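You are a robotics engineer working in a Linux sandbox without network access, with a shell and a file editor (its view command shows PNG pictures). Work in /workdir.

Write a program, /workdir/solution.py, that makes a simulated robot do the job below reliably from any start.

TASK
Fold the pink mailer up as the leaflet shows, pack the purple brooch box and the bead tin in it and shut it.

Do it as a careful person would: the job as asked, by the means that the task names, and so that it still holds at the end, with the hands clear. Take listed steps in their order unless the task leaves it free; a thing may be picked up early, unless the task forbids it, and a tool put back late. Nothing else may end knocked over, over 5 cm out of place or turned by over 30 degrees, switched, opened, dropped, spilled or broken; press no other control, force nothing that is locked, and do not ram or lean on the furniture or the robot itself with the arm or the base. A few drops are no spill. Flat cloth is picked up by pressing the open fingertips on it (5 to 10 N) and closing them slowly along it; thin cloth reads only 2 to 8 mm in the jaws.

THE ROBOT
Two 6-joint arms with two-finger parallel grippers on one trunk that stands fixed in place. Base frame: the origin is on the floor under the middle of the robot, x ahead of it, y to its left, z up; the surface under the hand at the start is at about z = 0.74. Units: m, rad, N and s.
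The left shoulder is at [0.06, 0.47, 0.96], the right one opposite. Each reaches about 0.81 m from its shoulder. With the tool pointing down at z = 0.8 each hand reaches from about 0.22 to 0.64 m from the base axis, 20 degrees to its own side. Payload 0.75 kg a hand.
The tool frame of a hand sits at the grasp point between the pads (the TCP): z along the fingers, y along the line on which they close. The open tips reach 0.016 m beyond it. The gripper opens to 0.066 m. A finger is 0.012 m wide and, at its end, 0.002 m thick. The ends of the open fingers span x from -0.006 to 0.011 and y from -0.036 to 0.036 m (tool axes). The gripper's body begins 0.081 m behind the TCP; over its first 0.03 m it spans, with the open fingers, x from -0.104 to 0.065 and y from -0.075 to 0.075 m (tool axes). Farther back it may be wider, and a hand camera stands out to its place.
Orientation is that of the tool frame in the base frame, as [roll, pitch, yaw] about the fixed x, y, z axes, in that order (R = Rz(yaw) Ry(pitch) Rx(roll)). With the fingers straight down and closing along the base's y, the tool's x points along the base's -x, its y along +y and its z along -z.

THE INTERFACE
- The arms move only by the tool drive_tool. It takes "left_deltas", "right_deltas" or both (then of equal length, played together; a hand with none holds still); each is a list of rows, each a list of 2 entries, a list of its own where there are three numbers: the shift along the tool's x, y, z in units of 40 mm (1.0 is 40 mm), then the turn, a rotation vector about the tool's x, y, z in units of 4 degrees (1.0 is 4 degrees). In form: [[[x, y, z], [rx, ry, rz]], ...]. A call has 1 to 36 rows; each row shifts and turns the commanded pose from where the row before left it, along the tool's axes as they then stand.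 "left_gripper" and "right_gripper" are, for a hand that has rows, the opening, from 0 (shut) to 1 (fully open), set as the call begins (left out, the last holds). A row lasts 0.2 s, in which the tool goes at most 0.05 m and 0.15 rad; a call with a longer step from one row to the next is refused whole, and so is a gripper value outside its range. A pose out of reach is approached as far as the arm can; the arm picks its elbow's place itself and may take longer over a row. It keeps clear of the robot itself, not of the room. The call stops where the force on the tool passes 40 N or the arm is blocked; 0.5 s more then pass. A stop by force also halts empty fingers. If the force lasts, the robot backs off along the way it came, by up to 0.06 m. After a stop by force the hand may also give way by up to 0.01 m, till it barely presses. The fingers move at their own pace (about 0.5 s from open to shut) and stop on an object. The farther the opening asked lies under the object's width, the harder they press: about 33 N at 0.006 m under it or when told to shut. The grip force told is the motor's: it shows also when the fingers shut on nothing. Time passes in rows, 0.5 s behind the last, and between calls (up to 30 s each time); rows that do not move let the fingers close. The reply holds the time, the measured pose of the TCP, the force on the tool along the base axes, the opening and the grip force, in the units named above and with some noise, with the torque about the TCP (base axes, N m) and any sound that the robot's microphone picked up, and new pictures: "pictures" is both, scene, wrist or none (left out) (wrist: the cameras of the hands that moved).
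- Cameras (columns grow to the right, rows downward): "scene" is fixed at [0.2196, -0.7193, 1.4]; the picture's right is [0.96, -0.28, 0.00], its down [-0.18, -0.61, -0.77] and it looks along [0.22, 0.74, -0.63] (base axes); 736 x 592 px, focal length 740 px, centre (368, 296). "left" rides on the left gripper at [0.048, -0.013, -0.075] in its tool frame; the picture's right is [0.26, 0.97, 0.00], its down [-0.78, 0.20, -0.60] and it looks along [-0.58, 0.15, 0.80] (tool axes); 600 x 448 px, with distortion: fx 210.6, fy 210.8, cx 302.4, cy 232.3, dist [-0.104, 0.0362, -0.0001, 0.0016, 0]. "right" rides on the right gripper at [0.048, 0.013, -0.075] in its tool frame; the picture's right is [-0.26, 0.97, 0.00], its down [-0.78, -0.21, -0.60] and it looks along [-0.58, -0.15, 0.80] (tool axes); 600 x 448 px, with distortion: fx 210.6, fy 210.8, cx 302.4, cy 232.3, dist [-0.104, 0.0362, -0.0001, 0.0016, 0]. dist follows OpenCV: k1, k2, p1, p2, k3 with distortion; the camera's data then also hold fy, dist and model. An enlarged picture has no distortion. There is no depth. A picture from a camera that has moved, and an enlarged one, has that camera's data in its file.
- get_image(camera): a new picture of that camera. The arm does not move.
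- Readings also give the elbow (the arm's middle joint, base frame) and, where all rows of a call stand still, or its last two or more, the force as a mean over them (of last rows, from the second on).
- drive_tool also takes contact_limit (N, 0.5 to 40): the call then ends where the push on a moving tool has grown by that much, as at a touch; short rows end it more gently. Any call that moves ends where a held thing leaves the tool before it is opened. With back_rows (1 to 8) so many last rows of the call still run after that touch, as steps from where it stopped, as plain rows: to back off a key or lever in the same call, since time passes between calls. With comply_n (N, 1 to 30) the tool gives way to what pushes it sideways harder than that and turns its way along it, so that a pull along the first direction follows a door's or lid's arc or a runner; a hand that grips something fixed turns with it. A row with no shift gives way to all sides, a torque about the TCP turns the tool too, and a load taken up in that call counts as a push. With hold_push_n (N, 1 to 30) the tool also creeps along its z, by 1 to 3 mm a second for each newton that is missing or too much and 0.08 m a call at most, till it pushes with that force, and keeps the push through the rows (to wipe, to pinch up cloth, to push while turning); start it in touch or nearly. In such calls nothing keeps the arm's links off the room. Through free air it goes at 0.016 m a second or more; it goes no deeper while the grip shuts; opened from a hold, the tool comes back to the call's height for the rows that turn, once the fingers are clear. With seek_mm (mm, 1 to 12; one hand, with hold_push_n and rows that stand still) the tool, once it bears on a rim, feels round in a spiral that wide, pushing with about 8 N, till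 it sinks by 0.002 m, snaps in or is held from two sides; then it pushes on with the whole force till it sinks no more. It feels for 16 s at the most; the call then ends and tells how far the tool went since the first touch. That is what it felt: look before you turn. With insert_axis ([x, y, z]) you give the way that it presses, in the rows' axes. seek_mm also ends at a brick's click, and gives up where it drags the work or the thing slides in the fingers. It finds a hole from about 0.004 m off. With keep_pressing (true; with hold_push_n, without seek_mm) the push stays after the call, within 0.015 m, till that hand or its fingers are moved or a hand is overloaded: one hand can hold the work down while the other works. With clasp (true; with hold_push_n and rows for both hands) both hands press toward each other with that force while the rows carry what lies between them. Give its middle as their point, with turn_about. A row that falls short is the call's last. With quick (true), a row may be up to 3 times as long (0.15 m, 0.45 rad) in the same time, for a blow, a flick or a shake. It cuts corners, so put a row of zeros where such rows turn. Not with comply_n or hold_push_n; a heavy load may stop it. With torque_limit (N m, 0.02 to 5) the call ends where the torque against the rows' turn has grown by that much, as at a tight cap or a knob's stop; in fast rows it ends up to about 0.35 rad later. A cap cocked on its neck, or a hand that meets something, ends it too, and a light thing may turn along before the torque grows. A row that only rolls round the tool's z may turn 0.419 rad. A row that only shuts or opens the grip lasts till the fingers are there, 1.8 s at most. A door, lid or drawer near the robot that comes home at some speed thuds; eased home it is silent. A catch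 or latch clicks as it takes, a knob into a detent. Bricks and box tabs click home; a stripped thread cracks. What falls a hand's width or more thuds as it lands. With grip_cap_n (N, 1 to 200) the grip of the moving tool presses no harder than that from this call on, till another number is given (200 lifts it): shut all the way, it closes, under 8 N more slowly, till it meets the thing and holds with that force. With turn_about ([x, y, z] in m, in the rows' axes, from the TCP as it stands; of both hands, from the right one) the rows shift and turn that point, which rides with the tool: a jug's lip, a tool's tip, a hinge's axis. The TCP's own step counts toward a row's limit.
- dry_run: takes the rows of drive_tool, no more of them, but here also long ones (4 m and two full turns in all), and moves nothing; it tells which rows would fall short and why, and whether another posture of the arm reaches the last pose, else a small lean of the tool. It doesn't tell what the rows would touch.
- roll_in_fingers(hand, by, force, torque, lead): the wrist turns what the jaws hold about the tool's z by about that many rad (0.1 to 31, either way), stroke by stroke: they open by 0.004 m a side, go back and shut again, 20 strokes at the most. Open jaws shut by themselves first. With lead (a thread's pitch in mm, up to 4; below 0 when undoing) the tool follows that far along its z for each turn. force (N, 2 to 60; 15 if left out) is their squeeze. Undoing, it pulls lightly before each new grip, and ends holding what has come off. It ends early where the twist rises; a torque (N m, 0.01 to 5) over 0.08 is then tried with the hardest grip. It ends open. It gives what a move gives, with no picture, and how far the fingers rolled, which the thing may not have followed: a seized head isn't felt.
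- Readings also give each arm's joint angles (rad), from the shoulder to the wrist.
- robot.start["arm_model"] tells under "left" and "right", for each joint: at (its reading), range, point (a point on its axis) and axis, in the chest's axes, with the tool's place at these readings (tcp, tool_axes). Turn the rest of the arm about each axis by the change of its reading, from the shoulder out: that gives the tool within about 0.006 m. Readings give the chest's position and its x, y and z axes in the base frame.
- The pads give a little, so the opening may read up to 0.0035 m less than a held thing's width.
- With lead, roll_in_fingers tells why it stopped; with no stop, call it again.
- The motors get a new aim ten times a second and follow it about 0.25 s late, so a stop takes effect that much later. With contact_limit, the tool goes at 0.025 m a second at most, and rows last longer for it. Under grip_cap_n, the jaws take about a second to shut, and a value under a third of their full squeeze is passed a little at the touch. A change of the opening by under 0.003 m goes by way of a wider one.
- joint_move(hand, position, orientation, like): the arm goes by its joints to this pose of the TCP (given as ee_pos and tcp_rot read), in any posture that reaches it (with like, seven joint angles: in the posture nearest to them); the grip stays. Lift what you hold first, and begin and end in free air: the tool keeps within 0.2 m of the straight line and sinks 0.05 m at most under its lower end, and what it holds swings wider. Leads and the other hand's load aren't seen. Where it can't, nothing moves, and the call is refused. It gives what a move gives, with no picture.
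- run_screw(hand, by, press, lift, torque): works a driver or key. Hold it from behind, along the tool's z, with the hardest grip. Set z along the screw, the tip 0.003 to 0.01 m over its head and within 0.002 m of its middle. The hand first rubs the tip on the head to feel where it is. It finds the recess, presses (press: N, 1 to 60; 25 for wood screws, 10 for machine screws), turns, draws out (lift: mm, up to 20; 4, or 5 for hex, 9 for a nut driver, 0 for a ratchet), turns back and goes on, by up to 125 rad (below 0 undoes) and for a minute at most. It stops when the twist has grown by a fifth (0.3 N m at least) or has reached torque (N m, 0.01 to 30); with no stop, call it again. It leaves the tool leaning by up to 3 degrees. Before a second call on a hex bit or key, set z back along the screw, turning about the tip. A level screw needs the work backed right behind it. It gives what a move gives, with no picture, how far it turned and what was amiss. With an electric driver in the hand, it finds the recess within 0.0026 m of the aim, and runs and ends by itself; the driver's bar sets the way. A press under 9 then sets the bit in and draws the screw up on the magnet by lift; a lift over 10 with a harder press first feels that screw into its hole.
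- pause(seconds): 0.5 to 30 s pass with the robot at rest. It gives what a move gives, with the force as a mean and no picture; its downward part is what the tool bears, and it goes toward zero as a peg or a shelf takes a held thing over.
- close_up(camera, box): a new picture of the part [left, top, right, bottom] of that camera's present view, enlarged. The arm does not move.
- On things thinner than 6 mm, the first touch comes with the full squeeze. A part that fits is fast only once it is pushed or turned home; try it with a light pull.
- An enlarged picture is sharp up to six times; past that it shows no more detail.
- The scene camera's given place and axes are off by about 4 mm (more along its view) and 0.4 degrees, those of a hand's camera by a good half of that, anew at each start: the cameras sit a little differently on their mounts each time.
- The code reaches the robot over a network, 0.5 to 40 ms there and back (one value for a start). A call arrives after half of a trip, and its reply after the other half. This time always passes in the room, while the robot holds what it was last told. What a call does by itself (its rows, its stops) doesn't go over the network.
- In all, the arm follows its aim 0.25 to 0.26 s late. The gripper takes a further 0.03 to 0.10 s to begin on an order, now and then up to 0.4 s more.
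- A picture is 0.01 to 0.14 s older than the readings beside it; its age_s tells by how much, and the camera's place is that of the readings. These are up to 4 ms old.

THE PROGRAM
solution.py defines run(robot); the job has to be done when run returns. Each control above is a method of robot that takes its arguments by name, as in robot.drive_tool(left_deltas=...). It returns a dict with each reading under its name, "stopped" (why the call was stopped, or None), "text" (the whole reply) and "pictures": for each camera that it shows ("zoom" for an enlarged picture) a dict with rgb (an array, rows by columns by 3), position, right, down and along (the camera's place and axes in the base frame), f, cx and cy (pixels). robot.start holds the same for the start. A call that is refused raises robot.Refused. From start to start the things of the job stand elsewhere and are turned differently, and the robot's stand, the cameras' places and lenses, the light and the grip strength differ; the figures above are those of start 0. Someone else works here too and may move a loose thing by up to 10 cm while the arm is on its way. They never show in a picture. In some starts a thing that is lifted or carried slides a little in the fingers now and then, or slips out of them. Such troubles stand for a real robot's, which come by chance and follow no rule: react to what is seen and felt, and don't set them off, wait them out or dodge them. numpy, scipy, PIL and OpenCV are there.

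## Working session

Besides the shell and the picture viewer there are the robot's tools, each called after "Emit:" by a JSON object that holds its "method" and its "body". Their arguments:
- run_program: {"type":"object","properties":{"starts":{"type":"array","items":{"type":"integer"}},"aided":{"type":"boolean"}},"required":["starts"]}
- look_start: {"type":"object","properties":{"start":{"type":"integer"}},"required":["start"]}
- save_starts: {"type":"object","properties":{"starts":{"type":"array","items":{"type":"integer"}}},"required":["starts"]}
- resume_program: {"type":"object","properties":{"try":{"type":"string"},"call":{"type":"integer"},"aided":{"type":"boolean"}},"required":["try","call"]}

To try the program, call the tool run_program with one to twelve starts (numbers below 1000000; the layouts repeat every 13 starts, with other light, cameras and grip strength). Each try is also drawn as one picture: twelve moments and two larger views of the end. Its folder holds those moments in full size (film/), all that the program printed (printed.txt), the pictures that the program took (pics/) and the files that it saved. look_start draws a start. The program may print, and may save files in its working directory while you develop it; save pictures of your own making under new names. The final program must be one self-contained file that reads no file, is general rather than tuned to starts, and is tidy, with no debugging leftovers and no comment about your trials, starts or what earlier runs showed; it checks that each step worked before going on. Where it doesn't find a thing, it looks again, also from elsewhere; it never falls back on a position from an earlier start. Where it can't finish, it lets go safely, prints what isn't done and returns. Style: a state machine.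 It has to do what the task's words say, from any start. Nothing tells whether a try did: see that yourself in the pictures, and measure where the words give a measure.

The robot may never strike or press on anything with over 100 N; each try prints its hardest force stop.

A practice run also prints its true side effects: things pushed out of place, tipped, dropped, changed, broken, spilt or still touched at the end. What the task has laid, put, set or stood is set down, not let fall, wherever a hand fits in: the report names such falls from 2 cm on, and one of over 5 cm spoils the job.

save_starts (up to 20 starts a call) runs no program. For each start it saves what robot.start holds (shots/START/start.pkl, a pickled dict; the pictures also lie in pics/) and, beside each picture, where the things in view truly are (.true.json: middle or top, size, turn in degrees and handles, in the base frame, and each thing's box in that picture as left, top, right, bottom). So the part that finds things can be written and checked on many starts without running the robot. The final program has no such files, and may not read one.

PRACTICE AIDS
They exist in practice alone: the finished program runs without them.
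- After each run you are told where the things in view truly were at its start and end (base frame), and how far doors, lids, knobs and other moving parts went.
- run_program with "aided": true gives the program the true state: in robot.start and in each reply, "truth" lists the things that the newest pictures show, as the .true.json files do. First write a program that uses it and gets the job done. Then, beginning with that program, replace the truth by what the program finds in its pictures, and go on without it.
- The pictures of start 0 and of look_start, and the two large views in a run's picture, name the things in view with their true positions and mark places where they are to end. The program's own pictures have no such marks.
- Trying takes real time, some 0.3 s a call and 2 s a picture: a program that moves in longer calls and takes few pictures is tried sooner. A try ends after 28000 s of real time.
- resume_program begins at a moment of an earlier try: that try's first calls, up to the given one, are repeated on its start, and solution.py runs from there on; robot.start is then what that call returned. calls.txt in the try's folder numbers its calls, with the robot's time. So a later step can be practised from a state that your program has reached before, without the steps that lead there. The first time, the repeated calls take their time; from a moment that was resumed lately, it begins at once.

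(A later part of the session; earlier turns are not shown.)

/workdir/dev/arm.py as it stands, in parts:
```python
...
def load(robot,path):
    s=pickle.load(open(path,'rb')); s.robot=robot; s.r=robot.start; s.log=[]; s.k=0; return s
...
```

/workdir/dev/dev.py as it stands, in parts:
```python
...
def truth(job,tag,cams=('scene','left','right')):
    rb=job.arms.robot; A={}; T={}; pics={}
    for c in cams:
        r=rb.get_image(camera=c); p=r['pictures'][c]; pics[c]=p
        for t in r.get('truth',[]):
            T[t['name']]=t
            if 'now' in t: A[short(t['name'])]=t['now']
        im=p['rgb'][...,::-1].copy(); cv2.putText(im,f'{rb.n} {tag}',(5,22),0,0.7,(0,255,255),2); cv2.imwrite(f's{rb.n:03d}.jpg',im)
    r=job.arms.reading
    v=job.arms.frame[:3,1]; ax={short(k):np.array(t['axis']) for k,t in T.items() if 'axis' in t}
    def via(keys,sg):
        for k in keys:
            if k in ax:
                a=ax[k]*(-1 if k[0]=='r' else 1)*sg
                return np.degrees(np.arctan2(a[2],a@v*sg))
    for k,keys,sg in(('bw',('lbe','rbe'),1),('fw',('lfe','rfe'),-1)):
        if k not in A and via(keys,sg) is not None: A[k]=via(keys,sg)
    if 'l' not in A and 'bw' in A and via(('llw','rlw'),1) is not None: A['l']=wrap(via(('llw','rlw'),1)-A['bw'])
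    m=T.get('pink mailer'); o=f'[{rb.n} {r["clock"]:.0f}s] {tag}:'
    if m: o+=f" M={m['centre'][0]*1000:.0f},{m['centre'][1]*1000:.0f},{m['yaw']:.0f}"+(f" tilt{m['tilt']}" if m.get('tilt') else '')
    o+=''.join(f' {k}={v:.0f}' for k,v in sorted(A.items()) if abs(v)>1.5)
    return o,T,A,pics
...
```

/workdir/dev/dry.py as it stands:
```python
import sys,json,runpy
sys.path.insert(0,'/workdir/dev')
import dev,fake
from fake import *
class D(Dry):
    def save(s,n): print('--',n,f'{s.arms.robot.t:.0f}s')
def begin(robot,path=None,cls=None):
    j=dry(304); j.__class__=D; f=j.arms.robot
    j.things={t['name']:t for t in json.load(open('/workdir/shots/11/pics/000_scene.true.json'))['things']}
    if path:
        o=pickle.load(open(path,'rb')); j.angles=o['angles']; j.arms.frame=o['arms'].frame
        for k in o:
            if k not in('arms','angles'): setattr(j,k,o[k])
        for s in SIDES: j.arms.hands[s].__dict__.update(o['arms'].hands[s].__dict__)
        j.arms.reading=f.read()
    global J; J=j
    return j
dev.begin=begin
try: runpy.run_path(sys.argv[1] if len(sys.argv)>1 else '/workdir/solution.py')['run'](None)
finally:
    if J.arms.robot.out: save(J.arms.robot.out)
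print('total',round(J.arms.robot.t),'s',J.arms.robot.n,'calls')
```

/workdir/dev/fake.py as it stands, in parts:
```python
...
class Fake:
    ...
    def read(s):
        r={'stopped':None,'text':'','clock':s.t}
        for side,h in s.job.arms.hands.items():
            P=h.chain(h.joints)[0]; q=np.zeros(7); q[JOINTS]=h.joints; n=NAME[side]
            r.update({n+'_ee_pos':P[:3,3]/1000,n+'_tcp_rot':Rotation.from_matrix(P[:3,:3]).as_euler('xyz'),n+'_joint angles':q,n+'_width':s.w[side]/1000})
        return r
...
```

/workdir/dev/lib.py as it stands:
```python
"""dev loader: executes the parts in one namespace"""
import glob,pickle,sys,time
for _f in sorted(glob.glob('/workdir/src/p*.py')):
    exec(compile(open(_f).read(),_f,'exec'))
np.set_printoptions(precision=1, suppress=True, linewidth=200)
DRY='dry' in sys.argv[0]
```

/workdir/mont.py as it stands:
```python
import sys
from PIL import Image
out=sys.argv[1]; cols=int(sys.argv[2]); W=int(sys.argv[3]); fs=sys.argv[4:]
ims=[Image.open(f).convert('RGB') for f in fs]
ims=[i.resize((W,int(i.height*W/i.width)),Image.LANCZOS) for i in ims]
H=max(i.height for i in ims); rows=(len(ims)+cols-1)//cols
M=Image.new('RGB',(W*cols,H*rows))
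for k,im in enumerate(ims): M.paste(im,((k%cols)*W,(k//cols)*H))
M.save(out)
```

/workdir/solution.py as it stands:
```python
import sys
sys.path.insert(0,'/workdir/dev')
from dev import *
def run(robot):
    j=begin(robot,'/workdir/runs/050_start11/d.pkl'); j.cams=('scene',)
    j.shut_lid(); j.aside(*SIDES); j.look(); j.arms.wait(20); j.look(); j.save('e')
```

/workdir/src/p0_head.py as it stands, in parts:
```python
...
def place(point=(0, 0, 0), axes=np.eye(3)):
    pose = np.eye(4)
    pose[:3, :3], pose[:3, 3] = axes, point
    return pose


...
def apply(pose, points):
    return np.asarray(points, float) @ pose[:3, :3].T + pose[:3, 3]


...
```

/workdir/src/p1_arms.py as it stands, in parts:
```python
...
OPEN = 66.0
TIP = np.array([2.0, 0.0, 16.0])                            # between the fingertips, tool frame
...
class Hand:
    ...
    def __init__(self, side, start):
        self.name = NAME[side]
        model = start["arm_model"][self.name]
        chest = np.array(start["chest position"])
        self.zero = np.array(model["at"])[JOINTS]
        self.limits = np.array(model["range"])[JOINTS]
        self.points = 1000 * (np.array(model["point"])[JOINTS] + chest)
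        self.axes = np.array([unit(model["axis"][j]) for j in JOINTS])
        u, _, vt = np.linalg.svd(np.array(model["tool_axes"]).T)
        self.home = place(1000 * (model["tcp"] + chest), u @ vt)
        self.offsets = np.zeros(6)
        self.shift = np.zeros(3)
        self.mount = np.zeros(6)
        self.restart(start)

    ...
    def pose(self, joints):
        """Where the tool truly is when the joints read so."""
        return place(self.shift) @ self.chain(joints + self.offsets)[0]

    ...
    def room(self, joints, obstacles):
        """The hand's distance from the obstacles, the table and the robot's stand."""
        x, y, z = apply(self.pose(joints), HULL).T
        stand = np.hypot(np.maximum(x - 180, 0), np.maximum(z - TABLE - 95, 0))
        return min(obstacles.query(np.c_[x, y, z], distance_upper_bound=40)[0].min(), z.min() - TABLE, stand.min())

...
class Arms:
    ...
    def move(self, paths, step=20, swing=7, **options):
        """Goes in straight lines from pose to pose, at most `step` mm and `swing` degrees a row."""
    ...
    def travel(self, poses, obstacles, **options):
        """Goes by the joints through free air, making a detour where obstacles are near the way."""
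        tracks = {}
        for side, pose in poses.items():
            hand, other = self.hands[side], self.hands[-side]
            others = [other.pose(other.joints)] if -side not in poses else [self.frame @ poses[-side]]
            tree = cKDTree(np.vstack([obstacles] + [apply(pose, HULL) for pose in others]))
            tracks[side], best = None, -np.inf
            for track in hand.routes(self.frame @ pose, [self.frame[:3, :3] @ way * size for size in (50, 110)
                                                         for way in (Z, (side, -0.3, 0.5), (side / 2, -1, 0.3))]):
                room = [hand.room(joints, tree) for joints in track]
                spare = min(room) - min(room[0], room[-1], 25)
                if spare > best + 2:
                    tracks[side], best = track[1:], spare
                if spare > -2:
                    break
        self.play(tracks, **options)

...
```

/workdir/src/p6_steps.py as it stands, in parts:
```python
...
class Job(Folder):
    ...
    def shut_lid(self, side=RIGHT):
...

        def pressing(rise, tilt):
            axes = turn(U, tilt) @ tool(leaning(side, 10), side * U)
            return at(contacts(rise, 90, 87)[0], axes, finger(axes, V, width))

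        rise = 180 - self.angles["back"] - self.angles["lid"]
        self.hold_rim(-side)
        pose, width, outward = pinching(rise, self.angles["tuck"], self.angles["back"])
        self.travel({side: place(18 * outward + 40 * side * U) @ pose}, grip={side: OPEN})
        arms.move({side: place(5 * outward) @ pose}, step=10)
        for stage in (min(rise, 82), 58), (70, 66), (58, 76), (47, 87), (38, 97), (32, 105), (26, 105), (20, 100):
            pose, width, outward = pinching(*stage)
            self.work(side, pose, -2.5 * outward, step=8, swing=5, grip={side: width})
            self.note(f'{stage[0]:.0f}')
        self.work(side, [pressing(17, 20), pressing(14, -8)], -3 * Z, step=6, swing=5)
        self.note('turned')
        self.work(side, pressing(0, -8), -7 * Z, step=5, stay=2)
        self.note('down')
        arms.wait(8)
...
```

Emit:
{"method": "resume_program", "body": {"try": "050_start11", "call": 491, "aided": true}}

```text
start 11: the program ran to its end; ended at 881 s after 39 calls; force stops 0; side effects: none; picture: runs/052_start11/film.png
truly, at the start (base frame, m): pink mailer middle [0.304, 0.0, 0.741], turned -88.0 degrees; purple brooch box middle [0.402, 0.331, 0.749], turned -103.0 degrees; pink mailer inside top [0.308, 0.001, 0.743], turned -88.0 degrees; bead tin middle [0.474, -0.226, 0.748], turned 56.0 degrees; pink mailer right outer wall middle [0.31, -0.128, 0.741], turned to 0.0 degrees (shut 90.0, open 0.0); pink mailer right wall top middle [0.311, -0.162, 0.741], turned to 0.0 degrees (shut 90.0, open 0.0); pink mailer right back ear middle [0.4, -0.118, 0.741], turned to 0.0 degrees (shut 90.0, open 0.0); pink mailer right inner wall middle [0.313, -0.196, 0.741], turned to 0.0 degrees (shut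 90.0, open 0.0); pink mailer right front ear middle [0.219, -0.126, 0.741], turned to -0.0 degrees (shut 90.0, open 0.0); pink mailer left back ear middle [0.39, 0.126, 0.741], turned to 0.0 degrees (shut 90.0, open 0.0); pink mailer left inner wall middle [0.296, 0.196, 0.741], turned to 0.0 degrees (shut 90.0, open 0.0); pink mailer left wall top middle [0.297, 0.163, 0.741], turned to 0.0 degrees (shut 90.0, open 0.0); pink mailer back wall middle [0.397, 0.004, 0.741], turned to -0.0 degrees (shut 90.0, open 0.0); pink mailer left outer wall middle [0.299, 0.129, 0.741], turned to 0.0 degrees (shut 90.0, open 0.0); pink mailer right lid wing middle [0.493, -0.101, 0.741], turned to 0.0 degrees (shut 90.0, open 0.0); pink mailer front wall middle [0.213, -0.004, 0.741], turned to 0.0 degrees (shut 90.0, open 0.0)
truly, at the end (base frame, m): pink mailer middle [0.386, 0.004, 0.741], turned -92.0 degrees; purple brooch box middle [0.386, 0.037, 0.752], turned -2.0 degrees; pink mailer inside top [0.39, 0.004, 0.743], turned -92.0 degrees; bead tin middle [0.383, -0.027, 0.751], turned -2.0 degrees; pink mailer left lid wing middle [0.455, 0.089, 0.867], turned to 90.8 degrees (shut 90.0, open 0.0); pink mailer right lid wing middle [0.45, -0.085, 0.867], turned to 89.6 degrees (shut 90.0, open 0.0); pink mailer left wall top middle [0.389, 0.099, 0.803], turned to 87.2 degrees (shut 90.0, open 0.0); pink mailer right wall top middle [0.383, -0.091, 0.803], turned to 83.0 degrees (shut 90.0, open 0.0); pink mailer left front ear middle [0.352, 0.1, 0.773], turned to 89.5 degrees (shut 90.0, open 0.0); pink mailer right front ear middle [0.346, -0.09, 0.773], turned to 89.5 degrees (shut 90.0, open 0.0); pink mailer left outer wall middle [0.389, 0.103, 0.772], turned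 to 89.5 degrees (shut 90.0, open 0.0); pink mailer left inner wall middle [0.388, 0.096, 0.773], turned to 92.2 degrees (shut 90.0, open 0.0); pink mailer tuck flap middle [0.48, 0.001, 0.938], turned to 49.7 degrees (shut 90.0, open 0.0); pink mailer right outer wall middle [0.383, -0.094, 0.772], turned to 89.5 degrees (shut 90.0, open 0.0); pink mailer right inner wall middle [0.383, -0.087, 0.773], turned to 96.2 degrees (shut 90.0, open 0.0); pink mailer left back ear middle [0.426, 0.098, 0.773], turned to 89.5 degrees (shut 90.0, open 0.0)
truly, parts that move: pink mailer right outer wall turns from 90 (shut) to 0 (open) degrees: 0 at the start, 0 to 89.5 on the way, 89.5 at the end; pink mailer right wall top turns from 90 (shut) to 0 (open) degrees: 0 at the start, 0 to 83 on the way, 83 at the end; pink mailer right back ear turns from 90 (shut) to 0 (open) degrees: 0 at the start, 0 to 89.5 on the way, 89.5 at the end; pink mailer right inner wall turns from 90 (shut) to 0 (open) degrees: 0 at the start, 0 to 96.2 on the way, 96.2 at the end; pink mailer right front ear turns from 90 (shut) to 0 (open) degrees: -0 at the start, -0 to 89.5 on the way, 89.5 at the end; pink mailer left back ear turns from 90 (shut) to 0 (open) degrees: 0 at the start, 0 to 90.2 on the way, 89.5 at the end; pink mailer left inner wall turns from 90 (shut) to 0 (open) degrees: 0 at the start, 0 to 98 on the way, 92.2 at the end; pink mailer left wall top turns from 90 (shut) to 0 (open) degrees: 0 at the start, 0 to 87.2 on the way, 87.2 at the end
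9 829s] 82: M=384,3,-93 bw=84 fw=85 l=-32 lbe=90 lfe=90 liw=98 llw=91 low=90 lwt=81 rlw=109 rwt=83 tf=43 |l [-92. -22.  66.] e[ 2.2 -0.4 -0.5] w0 |r [ 21.  45. 200.] e[ 1.5  9.9 29.2] w65
[501 830s] 70: M=384,3,-93 bw=84 fw=85 l=-27 lbe=90 lfe=90 liw=98 llw=91 low=90 lwt=81 rlw=101 rwt=83 tf=51 |l [-92. -22.  66.] e[ 2.1 -0.5 -0.4] w0 |r [ 28.  27. 179.] e[ 8.5 14.1 19.2] w60
[503 832s] 58: M=384,3,-93 bw=84 fw=85 l=-21 lbe=90 lfe=90 liw=98 llw=91 low=90 lwt=82 rlw=99 rwt=83 tf=68 |l [-93. -22.  66.] e[ 1.8 -0.5 -0.4] w0 |r [ 30.   8. 153.] e[ 9.5 13.9  9. ] w58
[505 833s] 47: M=385,3,-92 tilt3 bw=84 fw=85 l=-11 lbe=90 lfe=91 liw=95 llw=91 low=90 lwt=84 riw=96 rlw=90 row=90 rwt=83 tf=78 |l [-96. -22.  65.] e[-1.1 -0.2 -1. ] w0 |r [ 30.  -6. 129.] e[ 9.6 12.1  2.3] w54
[507 834s] 38: M=386,4,-92 tilt5 bw=84 fw=85 lbe=90 lfe=91 liw=94 llw=91 low=90 lwt=86 rfe=90 riw=96 rlw=90 row=90 rwt=83 |l [-98. -22.  65.] e[-3.5  0.2 -1.1] w0 |r [ 33. -10. 112.] e[12.8 15.2  1.1] w49
[509 836s] 32: M=386,3,-92 tilt2 bw=84 fw=85 l=-14 lbe=90 lfe=90 liw=92 llw=91 low=90 lwt=87 rfe=90 riw=96 rlw=90 row=90 rwt=83 |l [-96. -23.  65.] e[-1.2 -0.7 -0.8] w0 |r [ 24. -24. 100.] e[ 4.5  2.7 -0.3] w46
[511 837s] 26: M=386,3,-92 tilt1 bw=84 fw=85 l=-14 lbe=90 lfe=90 liw=92 llw=91 low=90 lwt=87 rbe=90 rfe=90 riw=96 row=90 rwt=83 |l [-95. -23.  65.] e[-0.6 -0.7 -1. ] w0 |r [ 23. -27.  88.] e[ 3.5  3.8 -2.1] w46
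[513 838s] 20: M=386,3,-92 tilt1 bw=84 fw=85 l=-14 lbe=90 lfe=90 liw=92 llw=91 low=90 lwt=87 rbe=90 rfe=90 riw=96 row=90 rwt=83 |l [-94. -23.  65.] e[ 0.2 -0.7 -0.8] w0 |r [ 25. -31.  76.] e[ 5.2  3.8 -3.8] w48
[515 840s] turned: M=386,3,-92 bw=84 fw=85 l=-14 lbe=90 lfe=90 liw=92 llw=91 low=90 lwt=87 rbe=90 rfe=90 riw=96 row=90 rwt=83 |l [-93. -23.  66.] e[ 1.2 -0.9 -0.6] w0 |r [ 24. -39.  84.] e[ 3.7  1.4 -3.8] w48
[517 842s] down: M=386,3,-92 bw=84 fw=85 l=-14 lbe=90 lfe=90 liw=92 llw=91 low=90 lwt=87 rbe=90 rfe=90 riw=96 row=90 rwt=83 |l [-93. -23.  66.] e[ 1.3 -0.9 -0.6] w0 |r [ 26. -44.  58.] e[ 5.6 -0.9 -8.9] w48
[520 852s] free: M=386,3,-92 bw=84 fw=84 l=-14 lbe=90 lfe=90 liw=92 llw=91 low=90 lwt=87 rfe=90 rlw=90 rwt=83 |l [-93. -23.  66.] e[ 1.2 -0.6 -0.6] w0 |r [ 21. -41. 133.] e[0.8 1.7 2.9] w48
[526 860s] look: M=386,4,-92 bw=84 fw=85 l=-14 lbe=90 lfe=90 liw=92 llw=91 low=90 lwt=87 rfe=90 riw=96 rlw=90 row=90 rwt=83 tf=50
[530 881s] look: M=386,4,-92 bw=84 fw=85 l=-14 lbe=90 lfe=90 liw=92 llw=91 low=90 lwt=87 rfe=90 riw=96 rlw=90 row=90 rwt=83 tf=50
SAVED e call 530
```

```bash
cd /workdir; python3 - <<'E'
p='src/p1_arms.py'; s=open(p).read()
s=s.replace('''                room = [hand.room(joints, tree) for joints in track]
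                spare = min(room) - min(room[0], room[-1], 25)
''','''                room = np.array([hand.room(joints, tree) for joints in track])
                tips = np.array([apply(hand.pose(joints), TIP) for joints in track])
                needed = [room[end] + 0.15 * np.linalg.norm(tips - tips[end], axis=1) for end in (0, -1)]
                spare = np.min(room - np.minimum(np.min(needed, 0), 25))
''')
open(p,'w').write(s)
p='src/p6_steps.py'; s=open(p).read()
s=s.replace('''        self.travel({side: place(18 * outward + 40 * side * U) @ pose}, grip={side: OPEN})
        arms.move({side: place(5 * outward) @ pose}, step=10)
''','''        self.travel({side: place(18 * outward + 110 * side * U) @ pose}, grip={side: OPEN})
        arms.move({side: [place(14 * outward + 15 * side * U) @ pose, place(4 * outward) @ pose]}, step=14)
''')
open(p,'w').write(s)
E
python3 dev/dry.py 2>&1| cut -c1-250 | sed 's/Lfinger\/[A-Za-z ]*=[0-9]//g' | head -6
```

```text
8s shut_lid:324>hold_rim:259  Lfinger/Ltop=-0  
9s shut_lid:324>hold_rim:259    
18s shut_lid:327 Rfinger/lid=-0 Rfinger/tuck=0
19s shut_lid:330>work:62     Rfinger/lid=-1 Rfinger/tuck=-1
20s shut_lid:330>work:62     Rfinger/lid=-1 Rfinger/tuck=-1
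22s shut_lid:330>work:62     Rfinger/lid=-1 Rfinger/tuck=-1
```

Emit:
{"method": "resume_program", "body": {"try": "050_start11", "call": 491, "aided": true}}

```text
start 11: the program ran to its end; ended at 882 s after 39 calls; force stops 0; side effects: none; picture: runs/053_start11/film.png
truly, at the start (base frame, m): pink mailer middle [0.304, 0.0, 0.741], turned -88.0 degrees; purple brooch box middle [0.402, 0.331, 0.749], turned -103.0 degrees; pink mailer inside top [0.308, 0.001, 0.743], turned -88.0 degrees; bead tin middle [0.474, -0.226, 0.748], turned 56.0 degrees; pink mailer right outer wall middle [0.31, -0.128, 0.741], turned to 0.0 degrees (shut 90.0, open 0.0); pink mailer right wall top middle [0.311, -0.162, 0.741], turned to 0.0 degrees (shut 90.0, open 0.0); pink mailer right back ear middle [0.4, -0.118, 0.741], turned to 0.0 degrees (shut 90.0, open 0.0); pink mailer right inner wall middle [0.313, -0.196, 0.741], turned to 0.0 degrees (shut 90.0, open 0.0); pink mailer right front ear middle [0.219, -0.126, 0.741], turned to -0.0 degrees (shut 90.0, open 0.0); pink mailer left back ear middle [0.39, 0.126, 0.741], turned to 0.0 degrees (shut 90.0, open 0.0); pink mailer left inner wall middle [0.296, 0.196, 0.741], turned to 0.0 degrees (shut 90.0, open 0.0); pink mailer left wall top middle [0.297, 0.163, 0.741], turned to 0.0 degrees (shut 90.0, open 0.0); pink mailer back wall middle [0.397, 0.004, 0.741], turned to -0.0 degrees (shut 90.0, open 0.0); pink mailer left outer wall middle [0.299, 0.129, 0.741], turned to 0.0 degrees (shut 90.0, open 0.0); pink mailer right lid wing middle [0.493, -0.101, 0.741], turned to 0.0 degrees (shut 90.0, open 0.0); pink mailer front wall middle [0.213, -0.004, 0.741], turned to 0.0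 degrees (shut 90.0, open 0.0)
truly, at the end (base frame, m): pink mailer left wall top middle [0.389, 0.099, 0.803], turned to 81.6 degrees (shut 90.0, open 0.0); pink mailer right wall top middle [0.382, -0.092, 0.803], turned to 82.9 degrees (shut 90.0, open 0.0); pink mailer left front ear middle [0.352, 0.1, 0.773], turned to 89.5 degrees (shut 90.0, open 0.0); pink mailer right front ear middle [0.345, -0.09, 0.773], turned to 89.5 degrees (shut 90.0, open 0.0); pink mailer left lid wing middle [0.389, 0.09, 0.778], turned to 90.9 degrees (shut 90.0, open 0.0); pink mailer right lid wing middle [0.382, -0.083, 0.778], turned to 90.6 degrees (shut 90.0, open 0.0); pink mailer left outer wall middle [0.389, 0.102, 0.772], turned to 89.6 degrees (shut 90.0, open 0.0); pink mailer left inner wall middle [0.389, 0.095, 0.773], turned to 97.7 degrees (shut 90.0, open 0.0); pink mailer right inner wall middle [0.382, -0.088, 0.773], turned to 96.4 degrees (shut 90.0, open 0.0); pink mailer right outer wall middle [0.382, -0.095, 0.772], turned to 89.6 degrees (shut 90.0, open 0.0); pink mailer lid middle [0.386, 0.003, 0.8], turned to 91.0 degrees (shut 90.0, open 0.0); pink mailer front wall middle [0.321, 0.006, 0.772], turned to 84.3 degrees (shut 90.0, open 0.0); pink mailer tuck flap middle [0.326, 0.006, 0.771], turned to 88.4 degrees (shut 90.0, open 0.0); pink mailer back wall middle [0.446, 0.001, 0.772], turned to 91.2 degrees (shut 90.0, open 0.0)
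truly, parts that move: pink mailer right outer wall turns from 90 (shut) to 0 (open) degrees: 0 at the start, 0 to 89.6 on the way, 89.6 at the end; pink mailer right wall top turns from 90 (shut) to 0 (open) degrees: 0 at the start, 0 to 83 on the way, 82.9 at the end; pink mailer right back ear turns from 90 (shut) to 0 (open) degrees: 0 at the start, 0 to 0 on the way, 0 at the end; pink mailer right inner wall turns from 90 (shut) to 0 (open) degrees: 0 at the start, 0 to 96.4 on the way, 96.4 at the end; pink mailer right front ear turns from 90 (shut) to 0 (open) degrees: -0 at the start, -0 to 89.5 on the way, 89.5 at the end; pink mailer left back ear turns from 90 (shut) to 0 (open) degrees: 0 at the start, 0 to 90 on the way, 89.6 at the end; pink mailer left inner wall turns from 90 (shut) to 0 (open) degrees: 0 at the start, 0 to 98 on the way, 97.7 at the end; pink mailer left wall top turns from 90 (shut) to 0 (open) degrees: 0 at the start, 0 to 81.6 on the way, 81.6 at the end
[499 830s] 82: M=384,3,-93 bw=90 fw=85 l=11 lbe=90 lfe=90 liw=98 llw=91 low=90 lwt=81 rlw=91 rwt=83 tf=53 |l [-93. -22.  66.] e[ 2.  -0.1 -0.2] w0 |r [ 19.  32. 175.] e[-1.1 -3.5  3.4] w66
[501 831s] 70: M=384,3,-93 bw=91 fw=85 l=19 lbe=90 lfe=90 liw=98 llw=91 low=90 lwt=81 rlw=91 rwt=83 tf=66 |l [-93. -22.  66.] e[ 1.9 -0.1 -0.2] w0 |r [ 20.  11. 165.] e[-0.3 -2.1  4.9] w61
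[503 833s] 58: M=384,3,-93 bw=91 fw=85 l=31 lbe=90 lfe=90 liw=98 llw=91 low=90 lwt=81 rlw=91 rwt=83 tf=74 |l [-93. -22.  66.] e[ 1.9 -0.1 -0.2] w0 |r [ 19.  -9. 150.] e[-0.6 -3.3  5.4] w57
[505 834s] 47: M=384,3,-93 bw=91 fw=85 l=43 lbe=90 lfe=90 liw=98 llw=91 low=90 lwt=81 riw=96 rlw=91 rwt=83 tf=83 |l [-93. -22.  66.] e[ 1.8 -0.1 -0.2] w0 |r [ 18. -24. 130.] e[-2.4 -5.7  3.8] w54
[507 836s] 38: M=384,3,-93 bw=91 fw=85 l=54 lbe=90 lfe=90 liw=98 llw=91 low=90 lwt=81 rfe=90 rlw=91 rwt=83 tf=89 |l [-93. -22.  66.] e[ 1.6 -0.1 -0.2] w0 |r [ 17. -34. 112.] e[-2.6 -9.   1.6] w49
[509 837s] 32: M=385,3,-92 bw=91 fw=85 l=60 lbe=90 lfe=90 liw=98 llw=91 low=90 lwt=82 rfe=90 rlw=91 rwt=83 tf=98 |l [-94. -22.  66.] e[ 0.7 -0.2 -0.2] w0 |r [ 17. -36. 100.] e[-2.7 -9.   0.5] w46
[511 838s] 26: M=385,3,-92 bw=91 fw=85 l=66 lbe=90 lfe=90 liw=98 llw=91 low=90 lwt=82 rfe=90 rlw=91 rwt=83 tf=102 |l [-94. -22.  66.] e[ 0.6 -0.  -0.2] w0 |r [ 17. -37.  90.] e[-2.7 -6.7 -0.1] w46
[513 839s] 20: M=385,3,-92 bw=91 fw=85 l=70 lbe=90 lfe=90 liw=98 llw=91 low=90 lwt=82 rfe=90 rlw=91 rwt=83 tf=100 |l [-94. -22.  66.] e[ 0.6 -0.  -0.1] w0 |r [ 18. -39.  80.] e[-1.8 -4.4 -0.7] w48
[515 842s] turned: M=385,3,-92 bw=91 fw=84 l=75 lbe=90 lfe=90 liw=98 llw=91 low=90 lwt=82 rfe=90 rlw=91 rwt=83 tf=98 |l [-94. -22.  66.] e[ 0.7 -0.  -0.2] w0 |r [ 21. -39.  88.] e[1.  1.2 0.6] w48
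[517 843s] down: M=385,3,-92 bw=91 fw=84 l=91 lbe=90 lfe=90 liw=98 llw=91 low=90 lwt=82 rfe=90 rlw=91 rwt=83 tf=88 |l [-94. -22.  66.] e[ 0.7  0.1 -0.2] w0 |r [ 23. -42.  66.] e[ 2.7  0.9 -1.5] w48
[520 853s] free: M=385,3,-92 bw=91 fw=84 l=91 lbe=90 lfe=90 liw=98 llw=91 low=90 lwt=82 rfe=90 rlw=91 rwt=83 tf=88 |l [-94. -22.  66.] e[ 0.8  0.1 -0.1] w0 |r [ 21. -41. 133.] e[1.  1.8 3.2] w48
[526 861s] look: M=385,3,-92 bw=91 fw=84 l=91 lbe=90 lfe=90 liw=98 llw=91 low=90 lwt=82 rfe=90 riw=96 rlw=91 row=90 rwt=83 tf=88
[530 882s] look: bw=91 fw=84 l=91 lfe=90 liw=98 llw=91 low=90 lwt=82 rfe=90 riw=96 rlw=91 row=90 rwt=83 tf=88
SAVED e call 530
```

View /workdir/runs/053_start11/film.png

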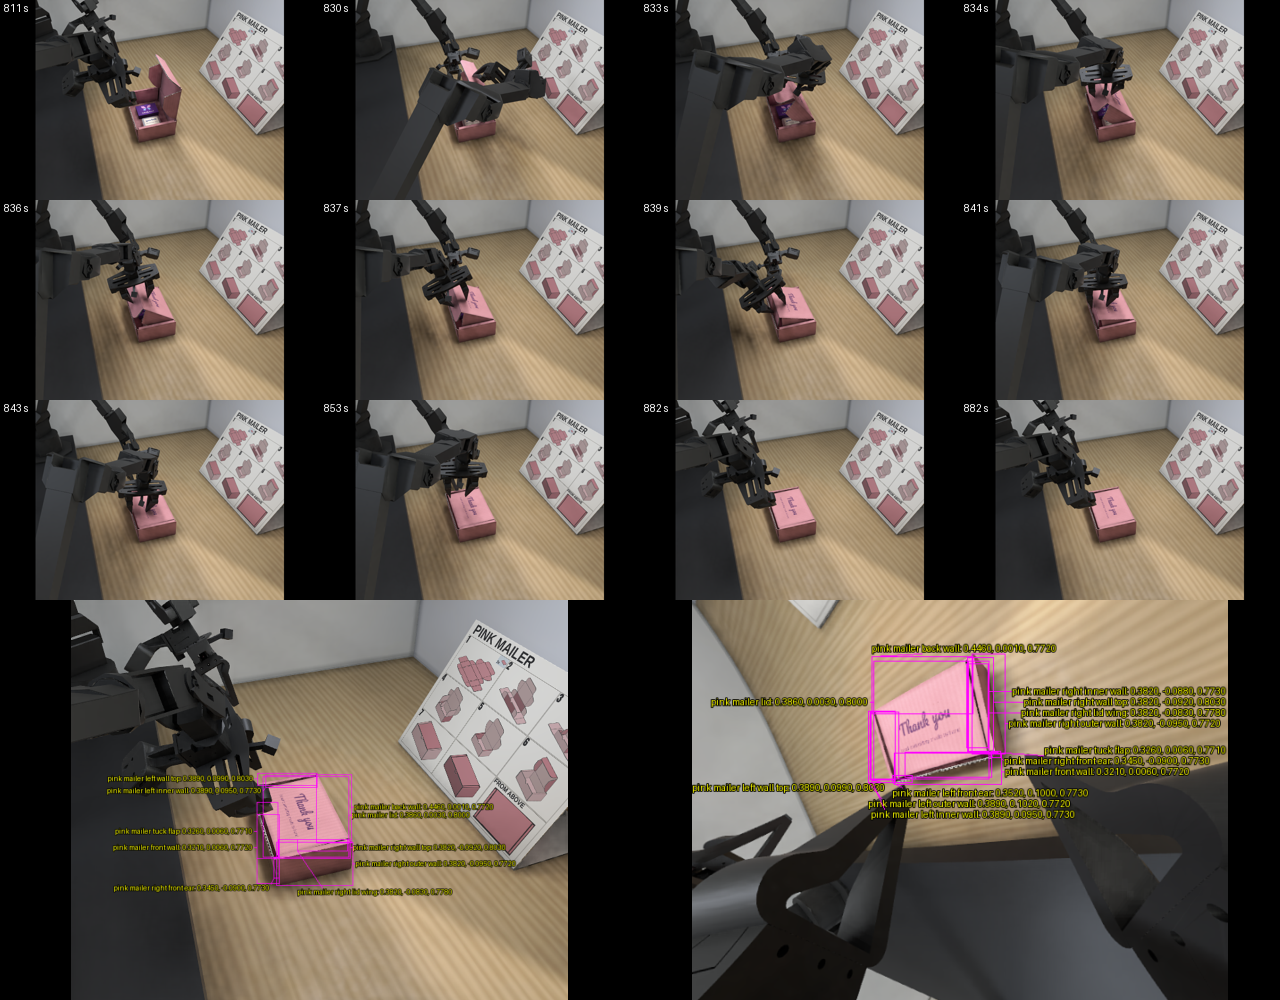

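```bash
cd /workdir; cp -r src src_0300; ls runs/*/look*.pkl | wc -l; ls shots/0 shots/0/pics; python3 mont.py v/a.png 4 400 $(for i in 0 1 2 3 4 5 6 7 8 9 10 12; do echo shots/$i/pics/000_scene.png; done)
```

```text
60
shots/0:
pics
start.pkl

shots/0/pics:
000_left.json
000_left.png
000_left.true.json
000_right.json
000_right.png
000_right.true.json
000_scene.json
000_scene.png
000_scene.true.json
```

View /workdir/v/a.png

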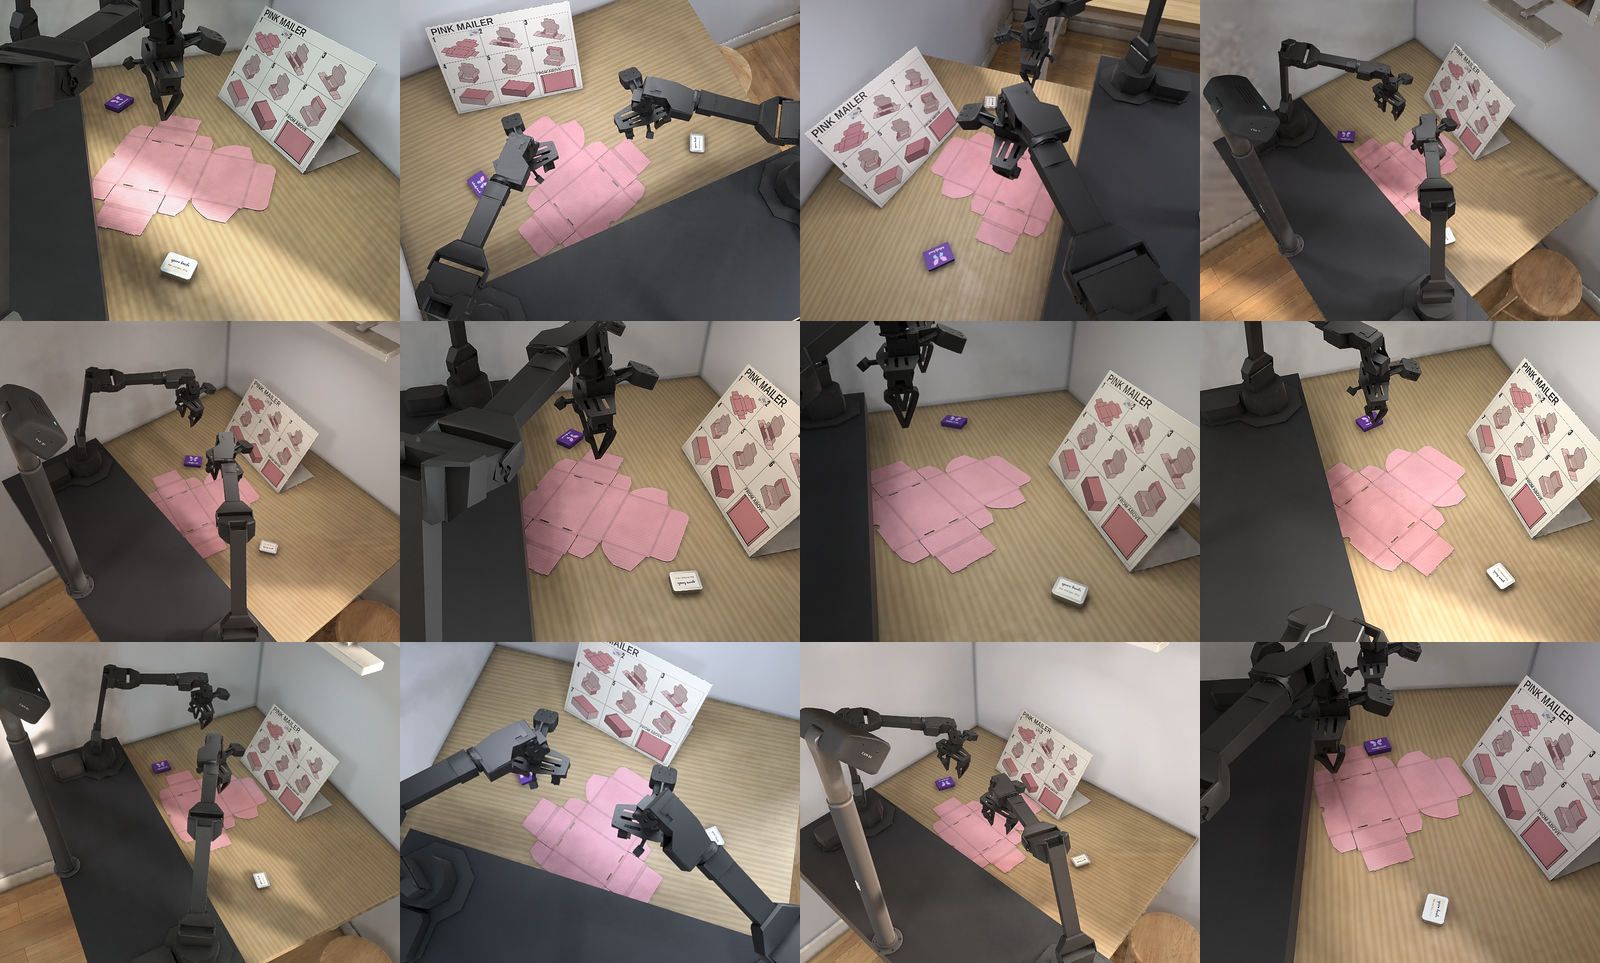

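```bash
cd /workdir; cat > dev/b1.py <<'E'
from lib import *
import json
ims=[]
for i in range(13):
    st=pickle.load(open(f'/workdir/shots/{i}/start.pkl','rb')); T={t['name']:t for t in json.load(open(f'/workdir/shots/{i}/pics/000_scene.true.json'))['things']}
    p=st['pictures']['scene']
    print(i,[(n[:6],(np.array(t['centre'])*1000).round().astype(int).tolist(),round(t['yaw'])) for n,t in T.items() if n in('pink mailer','bead tin','purple brooch box') or not n.startswith('pink')],np.round(st['chest position'],3)*1000,np.round(p['position'],2),p['rgb'].shape,round(p['f']),st['pictures']['left']['rgb'].shape,round(st['pictures']['left']['f']))
    X,Y=np.meshgrid(np.arange(800,100,-2.5),np.arange(650,-600,-2.5),indexing='ij'); P=np.stack([X,Y,X*0+740],-1)-np.array(p['position'])*1000
    z=P@p['along']; im=cv2.remap(p['rgb'],(p['cx']+p['f']*(P@p['right'])/z).astype('f4'),(p['cy']+p['f']*(P@p['down'])/z).astype('f4'),1)[...,::-1].copy()
    for x in(600,):cv2.line(im,(0,int((800-x)/2.5)),(500,int((800-x)/2.5)),(0,0,255),1)
    for y in(-430,0,430):cv2.line(im,(int((650-y)/2.5),0),(int((650-y)/2.5),280),(255,0,0),1)
    cv2.putText(im,str(i),(5,20),0,.7,(0,255,0),2); ims.append(im)
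ims+= [ims[0]*0]*2
cv2.imwrite('/workdir/v/a.png',np.vstack([np.hstack(ims[k:k+3]) for k in range(0,15,3)]))
print(st['pictures']['left'].keys())
E
cd dev; python3 b1.py
```

```text
0 [('pink m', [333, 57, 741], -123), ('purple', [285, 367, 749], 43), ('bead t', [316, -266, 748], -38)] [  0.  -0. 960.] [ 0.2 -0.7  1.4] (592, 736, 3) 740 (448, 600, 3) 211
1 [('pink m', [315, 84, 741], -72), ('purple', [475, 369, 749], -166), ('bead t', [326, -308, 748], -28)] [  0.  -0. 960.] [-0.   0.2  2.1] (592, 736, 3) 813 (448, 600, 3) 211
2 [('pink m', [326, -3, 741], -96), ('purple', [480, 297, 749], 43), ('bead t', [533, -305, 748], 106)] [ -0.   0. 960.] [0.2 0.5 1.6] (592, 736, 3) 566 (448, 600, 3) 211
3 [('pink m', [298, 54, 741], -85), ('purple', [242, 352, 749], -39), ('bead t', [284, -280, 748], 73)] [  0.   0. 960.] [-0.3 -0.8  2.3] (592, 736, 3) 813 (448, 600, 3) 211
4 [('pink m', [295, 99, 741], -100), ('purple', [475, 299, 749], -45), ('bead t', [430, -227, 748], 126)] [  0.  -0. 960.] [-0.3 -0.8  2.1] (592, 736, 3) 813 (448, 600, 3) 211
5 [('pink m', [307, 44, 741], -128), ('purple', [346, 316, 749], -139), ('bead t', [498, -255, 748], 172)] [  0.  -0. 960.] [ 0.2 -0.6  1.4] (592, 736, 3) 656 (448, 600, 3) 211
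6 [('pink m', [290, 59, 741], -68), ('purple', [451, 473, 749], -35), ('bead t', [528, -284, 748], -44)] [ -0.   0. 960.] [ 0.3 -0.7  1.4] (592, 736, 3) 716 (448, 600, 3) 211
7 [('pink m', [296, 24, 741], -61), ('purple', [365, 389, 749], 16), ('bead t', [531, -259, 748], 104)] [  0.  -0. 960.] [ 0.1 -0.7  1.8] (592, 736, 3) 813 (448, 600, 3) 211
8 [('pink m', [348, 129, 741], -94), ('purple', [313, 414, 749], -3), ('bead t', [401, -297, 748], 77)] [  0.  -0. 960.] [-0.2 -1.   2.1] (592, 736, 3) 813 (448, 600, 3) 211
9 [('pink m', [282, 103, 741], -107), ('purple', [467, 385, 749], 41), ('bead t', [430, -248, 748], -142)] [  0.  -0. 960.] [0.1 0.  1.7] (592, 736, 3) 602 (448, 600, 3) 211
10 [('pink m', [345, 169, 741], -97), ('purple', [458, 470, 749], 156), ('bead t', [489, -223, 748], 153)] [  0.  -0. 960.] [-0.5 -0.7  2. ] (592, 736, 3) 813 (448, 600, 3) 211
11 [('pink m', [304, 0, 741], -88), ('purple', [402, 331, 749], -103), ('bead t', [474, -226, 748], 56)] [ -0.   0. 960.] [ 0.2 -0.6  1.4] (592, 736, 3) 738 (448, 600, 3) 211
12 [('pink m', [317, 98, 741], -75), ('purple', [361, 310, 749], 14), ('bead t', [461, -243, 748], -111)] [  0.  -0. 960.] [ 0.4 -0.6  1.5] (592, 736, 3) 677 (448, 600, 3) 211
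dict_keys(['position', 'right', 'down', 'along', 'f', 'cx', 'cy', 'fy', 'dist', 'model', 'age_s', 'rgb'])
```

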